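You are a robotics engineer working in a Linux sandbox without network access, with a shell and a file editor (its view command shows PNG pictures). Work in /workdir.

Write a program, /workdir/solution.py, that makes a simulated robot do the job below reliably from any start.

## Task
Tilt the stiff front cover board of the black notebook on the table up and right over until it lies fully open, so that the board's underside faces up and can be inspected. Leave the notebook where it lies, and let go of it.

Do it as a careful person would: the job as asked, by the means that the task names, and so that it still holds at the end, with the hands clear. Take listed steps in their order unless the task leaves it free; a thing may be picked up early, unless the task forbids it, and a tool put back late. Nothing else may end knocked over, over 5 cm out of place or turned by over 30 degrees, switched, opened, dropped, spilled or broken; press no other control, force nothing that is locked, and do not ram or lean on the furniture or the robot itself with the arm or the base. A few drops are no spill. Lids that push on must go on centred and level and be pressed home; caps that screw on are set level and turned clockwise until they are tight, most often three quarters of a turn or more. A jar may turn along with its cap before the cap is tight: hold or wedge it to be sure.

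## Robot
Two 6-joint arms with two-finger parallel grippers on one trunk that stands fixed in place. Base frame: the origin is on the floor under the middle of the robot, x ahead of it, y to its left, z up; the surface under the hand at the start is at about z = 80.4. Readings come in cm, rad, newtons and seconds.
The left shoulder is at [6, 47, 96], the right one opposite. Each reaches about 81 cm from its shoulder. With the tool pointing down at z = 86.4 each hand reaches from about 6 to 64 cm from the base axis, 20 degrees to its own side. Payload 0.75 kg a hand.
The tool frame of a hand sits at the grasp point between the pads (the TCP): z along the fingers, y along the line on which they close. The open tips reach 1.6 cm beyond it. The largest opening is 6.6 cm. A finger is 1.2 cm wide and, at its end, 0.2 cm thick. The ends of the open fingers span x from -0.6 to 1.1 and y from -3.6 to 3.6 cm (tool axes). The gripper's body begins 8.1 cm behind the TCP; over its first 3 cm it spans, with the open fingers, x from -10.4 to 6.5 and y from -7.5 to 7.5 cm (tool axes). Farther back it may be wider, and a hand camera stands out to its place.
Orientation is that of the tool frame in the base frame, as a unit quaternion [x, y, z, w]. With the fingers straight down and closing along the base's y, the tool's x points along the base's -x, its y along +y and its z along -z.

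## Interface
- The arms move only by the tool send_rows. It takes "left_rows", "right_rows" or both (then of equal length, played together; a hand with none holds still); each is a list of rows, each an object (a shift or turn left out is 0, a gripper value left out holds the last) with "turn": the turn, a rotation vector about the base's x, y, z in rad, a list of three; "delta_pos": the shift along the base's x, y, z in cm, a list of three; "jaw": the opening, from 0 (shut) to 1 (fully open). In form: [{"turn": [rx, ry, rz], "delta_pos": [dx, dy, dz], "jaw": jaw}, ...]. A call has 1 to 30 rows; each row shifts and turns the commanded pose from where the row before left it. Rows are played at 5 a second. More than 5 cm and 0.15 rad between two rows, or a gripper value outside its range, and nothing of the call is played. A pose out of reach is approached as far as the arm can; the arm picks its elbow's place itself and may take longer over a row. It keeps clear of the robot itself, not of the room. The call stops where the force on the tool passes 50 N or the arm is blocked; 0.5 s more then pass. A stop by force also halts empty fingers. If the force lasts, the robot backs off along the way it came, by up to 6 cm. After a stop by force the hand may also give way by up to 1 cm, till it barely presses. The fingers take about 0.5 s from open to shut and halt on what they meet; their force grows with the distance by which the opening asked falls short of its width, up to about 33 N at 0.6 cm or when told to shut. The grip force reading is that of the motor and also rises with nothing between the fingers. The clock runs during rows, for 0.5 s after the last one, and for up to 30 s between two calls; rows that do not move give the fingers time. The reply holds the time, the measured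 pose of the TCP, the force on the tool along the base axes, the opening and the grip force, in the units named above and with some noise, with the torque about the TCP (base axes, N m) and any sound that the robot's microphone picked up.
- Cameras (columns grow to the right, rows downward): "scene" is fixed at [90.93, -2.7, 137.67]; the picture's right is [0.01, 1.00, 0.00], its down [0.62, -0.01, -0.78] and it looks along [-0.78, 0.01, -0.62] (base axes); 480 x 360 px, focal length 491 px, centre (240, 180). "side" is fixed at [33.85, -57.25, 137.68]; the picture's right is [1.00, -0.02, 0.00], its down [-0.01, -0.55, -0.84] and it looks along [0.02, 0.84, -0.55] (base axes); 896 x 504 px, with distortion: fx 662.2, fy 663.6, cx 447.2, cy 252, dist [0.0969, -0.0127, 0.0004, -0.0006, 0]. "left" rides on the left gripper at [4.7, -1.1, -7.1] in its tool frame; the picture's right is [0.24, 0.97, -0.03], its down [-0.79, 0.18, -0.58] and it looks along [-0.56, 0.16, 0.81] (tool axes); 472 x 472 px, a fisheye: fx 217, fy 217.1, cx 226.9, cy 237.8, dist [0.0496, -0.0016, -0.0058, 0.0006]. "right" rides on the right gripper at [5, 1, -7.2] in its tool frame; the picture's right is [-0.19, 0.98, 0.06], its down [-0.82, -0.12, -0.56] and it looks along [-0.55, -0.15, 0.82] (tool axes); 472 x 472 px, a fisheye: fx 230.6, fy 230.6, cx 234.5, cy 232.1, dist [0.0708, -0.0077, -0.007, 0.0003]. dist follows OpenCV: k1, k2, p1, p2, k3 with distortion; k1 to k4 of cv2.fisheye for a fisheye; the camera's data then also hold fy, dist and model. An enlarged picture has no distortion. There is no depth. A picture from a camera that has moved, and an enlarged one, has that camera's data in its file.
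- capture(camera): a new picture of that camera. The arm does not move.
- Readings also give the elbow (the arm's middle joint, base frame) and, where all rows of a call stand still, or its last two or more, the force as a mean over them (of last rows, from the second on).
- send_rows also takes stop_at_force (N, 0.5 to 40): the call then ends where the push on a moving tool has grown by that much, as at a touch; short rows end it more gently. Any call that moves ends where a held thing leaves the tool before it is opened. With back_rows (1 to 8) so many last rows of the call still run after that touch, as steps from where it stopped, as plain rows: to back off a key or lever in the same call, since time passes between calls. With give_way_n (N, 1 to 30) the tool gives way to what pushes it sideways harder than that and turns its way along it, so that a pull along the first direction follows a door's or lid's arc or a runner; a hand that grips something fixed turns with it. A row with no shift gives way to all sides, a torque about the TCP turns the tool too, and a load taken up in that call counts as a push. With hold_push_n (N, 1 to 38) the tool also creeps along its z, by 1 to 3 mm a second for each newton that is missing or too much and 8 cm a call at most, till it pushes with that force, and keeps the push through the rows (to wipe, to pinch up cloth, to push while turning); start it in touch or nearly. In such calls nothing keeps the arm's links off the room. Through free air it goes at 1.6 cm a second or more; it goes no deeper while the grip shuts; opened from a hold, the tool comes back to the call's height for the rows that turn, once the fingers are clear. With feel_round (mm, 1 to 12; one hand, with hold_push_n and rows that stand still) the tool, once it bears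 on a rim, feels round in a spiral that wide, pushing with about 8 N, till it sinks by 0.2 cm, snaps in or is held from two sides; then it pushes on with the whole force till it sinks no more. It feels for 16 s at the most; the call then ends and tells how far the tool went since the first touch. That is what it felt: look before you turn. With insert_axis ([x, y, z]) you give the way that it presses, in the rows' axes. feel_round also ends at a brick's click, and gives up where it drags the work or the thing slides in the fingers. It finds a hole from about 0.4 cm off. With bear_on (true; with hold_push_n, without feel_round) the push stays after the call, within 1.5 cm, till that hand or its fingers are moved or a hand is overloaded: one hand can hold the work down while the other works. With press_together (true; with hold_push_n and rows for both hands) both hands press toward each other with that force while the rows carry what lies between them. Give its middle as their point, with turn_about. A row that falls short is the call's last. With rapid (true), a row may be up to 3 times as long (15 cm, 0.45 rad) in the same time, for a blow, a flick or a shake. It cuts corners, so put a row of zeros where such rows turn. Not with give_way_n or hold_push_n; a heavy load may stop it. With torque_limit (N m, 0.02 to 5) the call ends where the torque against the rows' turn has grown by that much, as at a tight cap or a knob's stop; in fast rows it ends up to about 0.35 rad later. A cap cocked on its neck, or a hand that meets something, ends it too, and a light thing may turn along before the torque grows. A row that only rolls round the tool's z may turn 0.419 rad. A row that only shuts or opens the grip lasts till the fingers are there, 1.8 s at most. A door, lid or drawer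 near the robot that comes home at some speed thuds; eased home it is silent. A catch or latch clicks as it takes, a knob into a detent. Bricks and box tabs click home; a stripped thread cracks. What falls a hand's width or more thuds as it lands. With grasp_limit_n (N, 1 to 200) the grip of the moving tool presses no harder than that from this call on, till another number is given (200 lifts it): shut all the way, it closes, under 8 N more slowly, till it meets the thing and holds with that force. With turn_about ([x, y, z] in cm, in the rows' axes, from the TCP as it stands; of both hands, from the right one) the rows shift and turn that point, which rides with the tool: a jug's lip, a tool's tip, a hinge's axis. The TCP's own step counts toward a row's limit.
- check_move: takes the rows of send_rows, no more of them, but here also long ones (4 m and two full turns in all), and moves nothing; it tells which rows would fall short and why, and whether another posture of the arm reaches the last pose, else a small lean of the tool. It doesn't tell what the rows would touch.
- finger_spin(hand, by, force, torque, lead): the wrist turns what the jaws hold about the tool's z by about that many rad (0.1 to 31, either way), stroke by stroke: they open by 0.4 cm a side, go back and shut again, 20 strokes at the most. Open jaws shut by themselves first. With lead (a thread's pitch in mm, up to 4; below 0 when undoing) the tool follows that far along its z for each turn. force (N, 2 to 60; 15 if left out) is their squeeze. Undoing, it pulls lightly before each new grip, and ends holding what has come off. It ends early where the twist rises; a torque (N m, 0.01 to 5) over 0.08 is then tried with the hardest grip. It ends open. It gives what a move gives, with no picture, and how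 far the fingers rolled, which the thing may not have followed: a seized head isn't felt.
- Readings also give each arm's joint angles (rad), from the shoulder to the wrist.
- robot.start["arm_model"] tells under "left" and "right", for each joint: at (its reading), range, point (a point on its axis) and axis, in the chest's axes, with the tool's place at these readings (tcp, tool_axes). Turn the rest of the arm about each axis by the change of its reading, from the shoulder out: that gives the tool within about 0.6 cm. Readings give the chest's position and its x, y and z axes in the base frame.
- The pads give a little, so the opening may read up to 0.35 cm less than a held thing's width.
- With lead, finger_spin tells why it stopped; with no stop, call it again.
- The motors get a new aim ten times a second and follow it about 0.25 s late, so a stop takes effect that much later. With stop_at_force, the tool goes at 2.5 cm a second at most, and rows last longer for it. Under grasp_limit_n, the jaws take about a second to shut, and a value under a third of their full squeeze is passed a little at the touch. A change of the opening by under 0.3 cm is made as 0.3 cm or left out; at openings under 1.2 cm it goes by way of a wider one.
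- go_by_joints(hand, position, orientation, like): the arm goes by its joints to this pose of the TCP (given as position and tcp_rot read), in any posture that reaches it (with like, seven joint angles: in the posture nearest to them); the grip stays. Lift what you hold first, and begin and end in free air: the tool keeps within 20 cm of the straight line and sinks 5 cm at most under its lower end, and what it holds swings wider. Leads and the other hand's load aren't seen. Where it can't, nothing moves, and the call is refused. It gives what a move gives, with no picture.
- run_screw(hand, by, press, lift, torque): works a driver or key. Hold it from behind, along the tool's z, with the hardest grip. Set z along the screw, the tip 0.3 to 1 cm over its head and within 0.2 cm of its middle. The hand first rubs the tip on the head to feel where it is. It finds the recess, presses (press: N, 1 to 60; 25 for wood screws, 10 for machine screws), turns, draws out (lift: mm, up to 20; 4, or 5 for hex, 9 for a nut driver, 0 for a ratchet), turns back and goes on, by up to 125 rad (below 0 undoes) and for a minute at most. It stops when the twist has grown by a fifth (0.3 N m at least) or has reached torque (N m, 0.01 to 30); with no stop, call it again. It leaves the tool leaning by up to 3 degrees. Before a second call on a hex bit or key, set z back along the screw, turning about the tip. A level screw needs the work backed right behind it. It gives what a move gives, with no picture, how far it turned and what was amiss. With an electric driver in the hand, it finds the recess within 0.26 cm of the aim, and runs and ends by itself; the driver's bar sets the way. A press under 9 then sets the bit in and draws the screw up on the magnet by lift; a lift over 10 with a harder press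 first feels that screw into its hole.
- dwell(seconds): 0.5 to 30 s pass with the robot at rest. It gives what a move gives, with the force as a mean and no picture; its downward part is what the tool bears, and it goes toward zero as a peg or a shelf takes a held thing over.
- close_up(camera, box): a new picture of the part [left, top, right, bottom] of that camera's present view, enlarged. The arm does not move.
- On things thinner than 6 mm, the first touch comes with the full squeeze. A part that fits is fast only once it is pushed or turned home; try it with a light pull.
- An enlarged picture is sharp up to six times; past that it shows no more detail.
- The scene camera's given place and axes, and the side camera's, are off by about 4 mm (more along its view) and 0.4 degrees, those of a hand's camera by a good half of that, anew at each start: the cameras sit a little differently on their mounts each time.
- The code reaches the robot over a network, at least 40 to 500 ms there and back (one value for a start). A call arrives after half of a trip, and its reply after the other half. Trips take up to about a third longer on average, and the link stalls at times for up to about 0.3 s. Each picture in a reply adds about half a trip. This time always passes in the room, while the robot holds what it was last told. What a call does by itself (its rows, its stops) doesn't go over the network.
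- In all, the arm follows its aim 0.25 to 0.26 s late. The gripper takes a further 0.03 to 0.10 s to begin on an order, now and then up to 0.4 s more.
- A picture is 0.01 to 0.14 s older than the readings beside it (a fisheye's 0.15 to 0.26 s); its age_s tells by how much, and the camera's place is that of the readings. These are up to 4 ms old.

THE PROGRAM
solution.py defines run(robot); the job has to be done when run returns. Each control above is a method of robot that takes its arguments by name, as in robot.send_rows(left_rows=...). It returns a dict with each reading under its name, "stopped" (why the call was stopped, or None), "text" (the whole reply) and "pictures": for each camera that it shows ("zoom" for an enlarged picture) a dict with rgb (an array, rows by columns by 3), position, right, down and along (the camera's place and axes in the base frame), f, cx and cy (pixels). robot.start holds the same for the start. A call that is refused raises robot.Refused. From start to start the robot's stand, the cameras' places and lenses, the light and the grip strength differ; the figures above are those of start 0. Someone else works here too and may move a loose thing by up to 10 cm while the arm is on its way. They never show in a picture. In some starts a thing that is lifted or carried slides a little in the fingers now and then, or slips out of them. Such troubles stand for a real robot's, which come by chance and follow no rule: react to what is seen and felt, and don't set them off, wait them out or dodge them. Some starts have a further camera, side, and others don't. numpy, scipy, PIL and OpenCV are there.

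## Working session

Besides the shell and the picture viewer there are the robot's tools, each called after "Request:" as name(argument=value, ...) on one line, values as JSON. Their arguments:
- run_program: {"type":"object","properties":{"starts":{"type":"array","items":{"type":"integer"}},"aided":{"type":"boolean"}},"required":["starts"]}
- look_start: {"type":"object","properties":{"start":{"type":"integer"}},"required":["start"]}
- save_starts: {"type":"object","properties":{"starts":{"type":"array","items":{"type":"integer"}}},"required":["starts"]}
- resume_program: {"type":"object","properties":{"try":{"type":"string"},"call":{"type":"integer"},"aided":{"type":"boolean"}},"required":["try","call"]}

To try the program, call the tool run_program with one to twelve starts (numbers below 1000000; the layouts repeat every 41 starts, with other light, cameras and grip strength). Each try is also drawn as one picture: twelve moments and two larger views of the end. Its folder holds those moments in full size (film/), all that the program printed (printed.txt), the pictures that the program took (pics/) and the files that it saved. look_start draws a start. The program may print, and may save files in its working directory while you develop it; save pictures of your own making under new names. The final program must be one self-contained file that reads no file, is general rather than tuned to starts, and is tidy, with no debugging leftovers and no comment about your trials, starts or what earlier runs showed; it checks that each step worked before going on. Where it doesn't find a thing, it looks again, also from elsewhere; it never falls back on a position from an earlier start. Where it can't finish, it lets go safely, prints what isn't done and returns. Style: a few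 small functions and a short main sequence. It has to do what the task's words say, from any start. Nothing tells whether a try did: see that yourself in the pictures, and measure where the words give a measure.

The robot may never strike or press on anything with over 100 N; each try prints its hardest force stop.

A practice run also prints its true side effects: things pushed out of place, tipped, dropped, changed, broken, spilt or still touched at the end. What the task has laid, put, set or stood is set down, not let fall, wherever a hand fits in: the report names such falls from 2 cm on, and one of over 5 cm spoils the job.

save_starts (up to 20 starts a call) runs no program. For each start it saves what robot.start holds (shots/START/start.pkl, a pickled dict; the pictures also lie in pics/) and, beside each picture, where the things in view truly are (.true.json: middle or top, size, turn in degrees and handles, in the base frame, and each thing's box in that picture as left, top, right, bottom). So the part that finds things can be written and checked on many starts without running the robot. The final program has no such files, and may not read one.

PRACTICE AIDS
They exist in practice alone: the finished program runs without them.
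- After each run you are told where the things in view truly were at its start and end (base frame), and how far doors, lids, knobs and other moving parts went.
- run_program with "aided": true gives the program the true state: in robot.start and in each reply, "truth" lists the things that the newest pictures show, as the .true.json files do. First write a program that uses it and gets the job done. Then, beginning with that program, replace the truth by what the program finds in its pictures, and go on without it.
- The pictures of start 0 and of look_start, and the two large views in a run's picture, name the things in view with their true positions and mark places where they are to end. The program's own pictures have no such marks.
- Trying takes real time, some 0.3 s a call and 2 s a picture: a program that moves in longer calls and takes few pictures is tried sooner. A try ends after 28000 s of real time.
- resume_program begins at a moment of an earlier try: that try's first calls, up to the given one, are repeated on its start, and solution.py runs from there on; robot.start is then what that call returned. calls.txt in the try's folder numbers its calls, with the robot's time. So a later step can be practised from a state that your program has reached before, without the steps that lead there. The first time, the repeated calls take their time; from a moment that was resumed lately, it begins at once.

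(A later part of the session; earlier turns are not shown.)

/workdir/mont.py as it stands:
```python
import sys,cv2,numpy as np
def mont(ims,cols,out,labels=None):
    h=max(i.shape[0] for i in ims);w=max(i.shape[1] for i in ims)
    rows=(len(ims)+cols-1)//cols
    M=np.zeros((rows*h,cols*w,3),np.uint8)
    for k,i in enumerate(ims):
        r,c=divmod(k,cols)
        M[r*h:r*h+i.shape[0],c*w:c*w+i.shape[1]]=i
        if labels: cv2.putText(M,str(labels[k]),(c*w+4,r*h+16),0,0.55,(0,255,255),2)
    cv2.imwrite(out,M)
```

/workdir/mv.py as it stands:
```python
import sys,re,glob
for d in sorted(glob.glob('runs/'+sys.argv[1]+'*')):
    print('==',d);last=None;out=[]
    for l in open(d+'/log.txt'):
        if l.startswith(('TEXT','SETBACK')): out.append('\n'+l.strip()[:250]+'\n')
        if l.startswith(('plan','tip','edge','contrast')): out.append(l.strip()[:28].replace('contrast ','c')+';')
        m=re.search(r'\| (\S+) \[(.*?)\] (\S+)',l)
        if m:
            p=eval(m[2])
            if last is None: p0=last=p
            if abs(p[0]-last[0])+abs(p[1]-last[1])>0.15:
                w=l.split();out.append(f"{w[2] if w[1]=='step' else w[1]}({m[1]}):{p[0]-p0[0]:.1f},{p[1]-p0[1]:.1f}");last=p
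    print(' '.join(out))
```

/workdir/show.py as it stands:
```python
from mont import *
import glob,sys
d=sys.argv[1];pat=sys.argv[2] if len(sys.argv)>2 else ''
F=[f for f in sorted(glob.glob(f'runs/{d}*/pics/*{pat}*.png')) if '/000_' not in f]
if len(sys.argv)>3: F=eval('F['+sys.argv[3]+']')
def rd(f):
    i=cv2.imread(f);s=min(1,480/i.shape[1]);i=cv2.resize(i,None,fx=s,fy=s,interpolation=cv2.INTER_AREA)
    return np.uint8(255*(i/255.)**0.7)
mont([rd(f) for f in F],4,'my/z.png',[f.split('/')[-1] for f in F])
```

```bash
cd /workdir && python3 mv.py 020 | sed -E 's/ c180 [0-9.]+;//g' | cut -c1-400; grep -h "^check" runs/020*/log.txt | cut -c1-200; grep -E "deg|tip|edge|bes-|bes0" runs/020_start37/log.txt | head -16 | sed -E 's/gap .*\|/|/' | cut -c1-200
```

```text
== runs/020_start37
plan left 1 0.37 0 [0.7  0.7; tip [ 0.12 -0.12  0.01]; edge -0.04; deg28(28.9):0.1,-0.5 c48 5.65; deg144(141.1):0.0,-0.6 deg152(153.0):-0.2,-1.0 c160 4.93; deg166(174.6):-0.6,-1.2 deg166(180.0):-0.5,-1.1
== runs/020_start43
plan left 1 1.29 0 [0.56 0.5; tip [ 0.06 -0.06 -0.17]; edge -0.04; bes-0.3,0.7(-0.0):0.0,-0.3 c48 1.12; 
SETBACK the cover did not come along with the fingers
 plan left 1 1.24 0 [0.55 0.5; 
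TEXT None ['left hand out of reach, approached as far as the arm can: row 1 (row 1: joint 2 at its end (1 is at the shoulder); short by 0.4 cm and 0.0 rad)', "left joints allow a turn about the tool's z of: [2.269, -3.84]"]
 tip [ 0.03 -0.03 -0.21]; edge -0.04; deg28(22.4):0.4,-2.6 deg32(28.0):0.5,-2.8 deg36(30.1):0.7,-3.0 deg40(35.4):0.8,-3.1 deg48(41.7):0.9,-3.2 c48 3.77; deg56(45.7):1.3,-3.6 deg64(46.6):1.8,-3.9 deg72(-0.0):1.9,-4.0 c160 0.63; 
SETBACK the cover did not come along with the fingers
 plan left 1 1.38 0 [0.56 0.5; 
TEXT None ['left hand out of reach, approached as far as the arm can: row 1 (row 1: joint 2 at its end (1 is at the shoulder); short by 0.4 cm and 0.0 rad)', "left joints allow a turn about the tool's z of: [2.269, -3.665]"]
 tip [ 0.11 -0.12 -0.17]; edge -0.02; bes-0.05,0.7(-0.0):1.8,-4.1 bes-0.3,0.7(-0.0):1.8,-4.3 deg28(28.5):2.0,-5.7 deg32(29.7):2.1,-6.3 deg36(30.4):2.2,-6.6 deg40(33.5):2.5,-6.7 deg44(38.5):2.4,-6.8 deg48(38.2):2.7,-7.1 c48 3.75; deg56(40.1):3.1,-7.6 deg64(44.1):3.6,-7.9 deg72(44.4):4.0,-8.1 deg80(-0.0):4.1,-8.3 c160 1.33; 
SETBACK the cover did not come along with the fingers
 plan left 1 1.91 0 [0.72 0.7; 
TEXT None ['left hand out of reach, approached as far as the arm can: row 1 (row 1: joint 2 at its end (1 is at the shoulder); short by 0.4 cm and 0.0 rad)', "left joints allow a turn about the tool's z of: [2.269, -3.665]"]
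 tip [-0.02  0.02 -0.04]; edge 0.0; bes-0.3,0.7(-0.0):4.0,-8.6 deg28(23.5):4.1,-10.1 deg32(29.9):4.1,-10.3 deg36(33.5):4.2,-10.6 deg40(37.9):4.3,-10.7 deg48(40.2):4.7,-11.4 c48 5.02; deg56(42.2):5.2,-12.2 deg64(48.0):5.6,-12.3 c160 1.23; 
SETBACK the cover did not come along with the fingers
 plan left 1 2.22 0 [0.72 0.7; 
SETBACK the hand's camera does not show the notebook

check every row is in reach
check left hand would fall short: row 2 (row 2: joint 5 at its end (1 is at the shoulder); short by 1.1 cm and 0.017 rad; another posture of the arm reaches the last pose)
check every row is in reach
check left hand would fall short: row 2 (row 2: joint 5 at its end (1 is at the shoulder); short by 1.1 cm and 0.017 rad; another posture of the arm reaches the last pose)
check every row is in reach
check left hand would fall short: row 2 (row 2: joint 5 at its end (1 is at the shoulder); short by 0.5 cm and 0.017 rad; another posture of the arm reaches the last pose)
check every row is in reach
check every row is in reach
check every row is in reach
tip [ 0.12 -0.12  0.01]
edge -0.04
42.1 step bes0.7,0.6 err [ 0.1   0.2  -0.25] | -0.0 [43.3, 3.3, 75.0] -178.0 J [0.609, 0.609, 2.171, 1.833, 0.77, -1.164] lag [2, -11, -28, -27, 1, 13]
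43.1 step bes0.7,0.6 err [-0.1   0.04 -0.18] | -0.0 [43.3, 3.3, 75.0] -178.0 J [0.614, 0.606, 2.173, 1.831, 0.77, -1.157] lag [-1, -12, -13, -20, 13, 8]
44.8 step bes0.45,0.6 err [ 0.05  0.25 -0.07] | -0.0 [43.3, 3.3, 75.0] -178.0 J [0.609, 0.614, 2.196, 1.916, 0.801, -1.225] lag [-5, 32, -15, -11, 16, -5]
45.8 step bes0.2,0.6 err [-0.09 -0.04 -0.12] | -0.0 [43.3, 3.3, 75.0] -178.0 J [0.616, 0.634, 2.208, 1.998, 0.843, -1.281] lag [-2, 28, -11, -9, 16, -9]
46.6 step bes-0.05,0.6 err [ 0.08 -0.04  0.04] | -0.0 [43.3, 3.3, 75.0] -178.0 J [0.62, 0.644, 2.227, 2.086, 0.883, -1.339] lag [-2, 30, -11, -14, 15, -8]
47.5 step bes-0.3,0.6 err [-0.03 -0.05 -0.1 ] | -0.0 [43.3, 3.2, 75.0] -178.0 J [0.627, 0.667, 2.243, 2.166, 0.93, -1.395] lag [-6, 27, -14, -28, 13, 3]
55.5 step deg28 err [-0.06 -0.08  0.04] | 28.9 [43.4, 2.8, 75.0] -178.0 J [0.63, 0.757, 2.328, 2.52, 1.401, -1.084] lag [-11, 34, -18, -34, 20, -2]
57.4 step deg32 err [-0.17 -0.07 -0.03] | 32.1 [43.4, 2.8, 75.0] -178.0 J [0.618, 0.726, 2.316, 2.492, 1.342, -0.998] lag [-16, 0, -33, -35, 19, 1]
58.6 step deg36 err [-0.04 -0.12  0.01] | 36.9 [43.4, 2.8, 75.0] -178.0 J [0.604, 0.71, 2.293, 2.468, 1.302, -0.904] lag [-15, -1, -28, -28, 20, -2]
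59.8 step deg40 err [-0.05 -0.05 -0.01] | 40.9 [43.4, 2.8, 75.0] -178.0 J [0.593, 0.693, 2.274, 2.447, 1.255, -0.808] lag [-16, -1, -30, -31, 20, -2]
61.0 step deg44 err [ 0.01  0.03 -0.05] | 44.9 [43.4, 2.8, 75.0] -178.0 J [0.583, 0.672, 2.253, 2.421, 1.197, -0.712] lag [-14, 0, -29, -28, 24, 1]
62.7 step deg48 err [ 0.02 -0.18 -0.06] | 48.7 [43.4, 2.8, 75.0] -178.0 J [0.588, 0.651, 2.236, 2.417, 1.126, -0.616] lag [-11, 1, -23, -24, 36, -8]
64.1 step deg56 err [ 0.16 -0.04 -0.12] | 56.9 [43.4, 2.8, 75.0] -178.0 J [0.586, 0.623, 2.197, 2.384, 1.007, -0.435] lag [-14, -4, -19, -25, 34, -2]
65.1 step deg64 err [ 0.04  0.   -0.15] | 63.1 [43.4, 2.8, 75.0] -178.0 J [0.581, 0.599, 2.157, 2.306, 0.883, -0.223] lag [-13, -4, -18, -15, 37, -5]
```

```bash
cd /workdir && awk '/^plan/{n++} n<=2' runs/020_start43/log.txt | grep -E "^aim|deg(28|32|48) |tip|edge|bes-|bes0" | sed -E 's/gap .*\|/|/' | cut -c1-190; python3 show.py 020_start43 left 2:14
```

```text
aim [40.495, 67.684, 77.508, 0.012, 15.716, 1.375] [0.95, 0.54, -1.35]
aim [40.575, 67.855, 77.346, 0.012, 15.716, 1.372] [1.44, 0.67, -1.66]
aim [40.667, 67.914, 77.236, 0.012, 15.716, 1.371] [1.63, 0.56, -1.77]
tip [ 0.06 -0.06 -0.17]
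aim [40.71, 67.913, 77.24, 0.013, 15.716, 1.37] [1.6, 0.58, -1.84]
edge -0.04
61.4 step bes0.7,0.7 err [ 0.37 -0.16 -0.34] | -0.0 [48.4, 67.5, 77.6] -179.0 J [-0.998, 1.134, 0.833, 0.688, 1.934, -0.857] lag [7, -41, -12, -9, 0, -9]
62.7 step bes0.7,0.7 err [ 0.06 -0.03 -0.13] | -0.0 [48.4, 67.5, 77.6] -179.0 J [-1.004, 1.126, 0.841, 0.682, 1.936, -0.864] lag [0, -37, -18, -7, 16, -5]
64.6 step bes0.45,0.7 err [ 0.01  0.02 -0.  ] | -0.0 [48.4, 67.5, 77.6] -179.0 J [-1.014, 1.136, 0.843, 0.721, 1.95, -0.831] lag [1, 2, -7, -1, 7, -2]
66.3 step bes0.2,0.7 err [ 0.17  0.07 -0.02] | -0.0 [48.4, 67.5, 77.6] -179.0 J [-1.023, 1.136, 0.862, 0.759, 1.939, -0.812] lag [0, -42, 5, -5, -3, -10]
67.6 step bes-0.05,0.7 err [-0.09  0.01 -0.13] | -0.0 [48.4, 67.5, 77.6] -179.0 J [-1.035, 1.133, 0.895, 0.789, 1.932, -0.805] lag [3, -43, -6, -2, 1, -2]
69.1 step bes-0.3,0.7 err [-0.17 -0.12  0.07] | -0.0 [48.4, 67.2, 77.6] -179.0 J [-1.042, 1.131, 0.916, 0.822, 1.937, -0.791] lag [2, -15, -10, 0, 6, 3]
80.6 step deg28 err [-0.06 -0.23  0.06] | -0.0 [48.4, 67.2, 77.6] -179.0 J [-1.087, 1.117, 1.025, 1.168, 1.925, -0.223] lag [1, -29, -31, 3, 8, 10]
82.3 step deg32 err [ 0.17 -0.16  0.12] | -0.0 [48.4, 67.2, 77.6] -179.0 J [-1.066, 1.117, 0.981, 1.15, 1.923, -0.131] lag [5, -9, -38, 2, 12, 9]
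88.5 step deg48 err [0.24 0.32 0.65] | -0.0 [48.4, 67.2, 77.6] -179.0 J [-1.009, 1.122, 0.845, 1.096, 1.913, 0.218] lag [5, 10, -33, 3, 16, 7]
aim [40.504, 67.359, 77.497, 0.015, 15.699, 1.377] [0.87, 0.57, -1.45]
aim [40.587, 67.557, 77.337, 0.016, 15.699, 1.374] [1.36, 0.59, -1.65]
aim [40.67, 67.604, 77.278, 0.016, 15.699, 1.373] [1.58, 0.57, -1.79]
tip [ 0.03 -0.03 -0.21]
aim [40.715, 67.629, 77.277, 0.016, 15.699, 1.371] [1.54, 0.51, -1.8]
edge -0.04
179.3 step bes0.7,0.7 err [ 0.15 -0.43 -0.57] | -0.0 [48.4, 67.2, 77.6] -179.0 J [-0.99, 1.129, 0.857, 0.677, 1.941, -0.874] lag [7, -22, -33, -8, 9, -4]
180.8 step bes0.7,0.7 err [-0.   0.1 -0.2] | -0.0 [48.4, 67.2, 77.6] -179.0 J [-0.997, 1.127, 0.84, 0.672, 1.95, -0.876] lag [1, -29, -35, -8, 10, -4]
182.1 step bes0.45,0.7 err [0.07 0.11 0.16] | -0.0 [48.4, 67.2, 77.6] -179.0 J [-1.007, 1.119, 0.866, 0.71, 1.943, -0.853] lag [1, -27, -27, 3, 8, 4]
183.9 step bes0.2,0.7 err [0.04 0.04 0.22] | -0.0 [48.4, 67.2, 77.6] -179.0 J [-1.016, 1.117, 0.89, 0.747, 1.939, -0.836] lag [2, 11, -36, 0, 12, 8]
185.1 step bes-0.05,0.7 err [0.03 0.06 0.32] | 0.1 [48.4, 67.2, 77.6] -179.0 J [-1.025, 1.117, 0.906, 0.778, 1.939, -0.813] lag [2, 21, -37, 3, 15, 5]
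186.4 step bes-0.3,0.7 err [0.03 0.12 0.11] | -0.0 [48.4, 67.1, 77.6] -179.0 J [-1.035, 1.127, 0.916, 0.813, 1.937, -0.796] lag [2, 21, -29, 3, 9, 4]
197.2 step deg28 err [-0.08 -0.34 -0.67] | 22.4 [48.8, 64.9, 77.6] -180.0 J [-1.08, 1.131, 1.025, 1.161, 1.934, -0.222] lag [-1, -19, -37, 10, 10, 7]
198.9 step deg32 err [-0.1  -0.42 -0.34] | 28.0 [48.9, 64.7, 77.6] -180.0 J [-1.065, 1.114, 1.014, 1.145, 1.927, -0.136] lag [6, -17, -57, 7, 10, 9]
205.6 step deg48 err [0.14 0.05 0.04] | 41.7 [49.3, 64.3, 77.6] 178.0 J [-1.005, 1.117, 0.883, 1.093, 1.906, 0.208] lag [5, 11, -57, 6, 18, 12]
```

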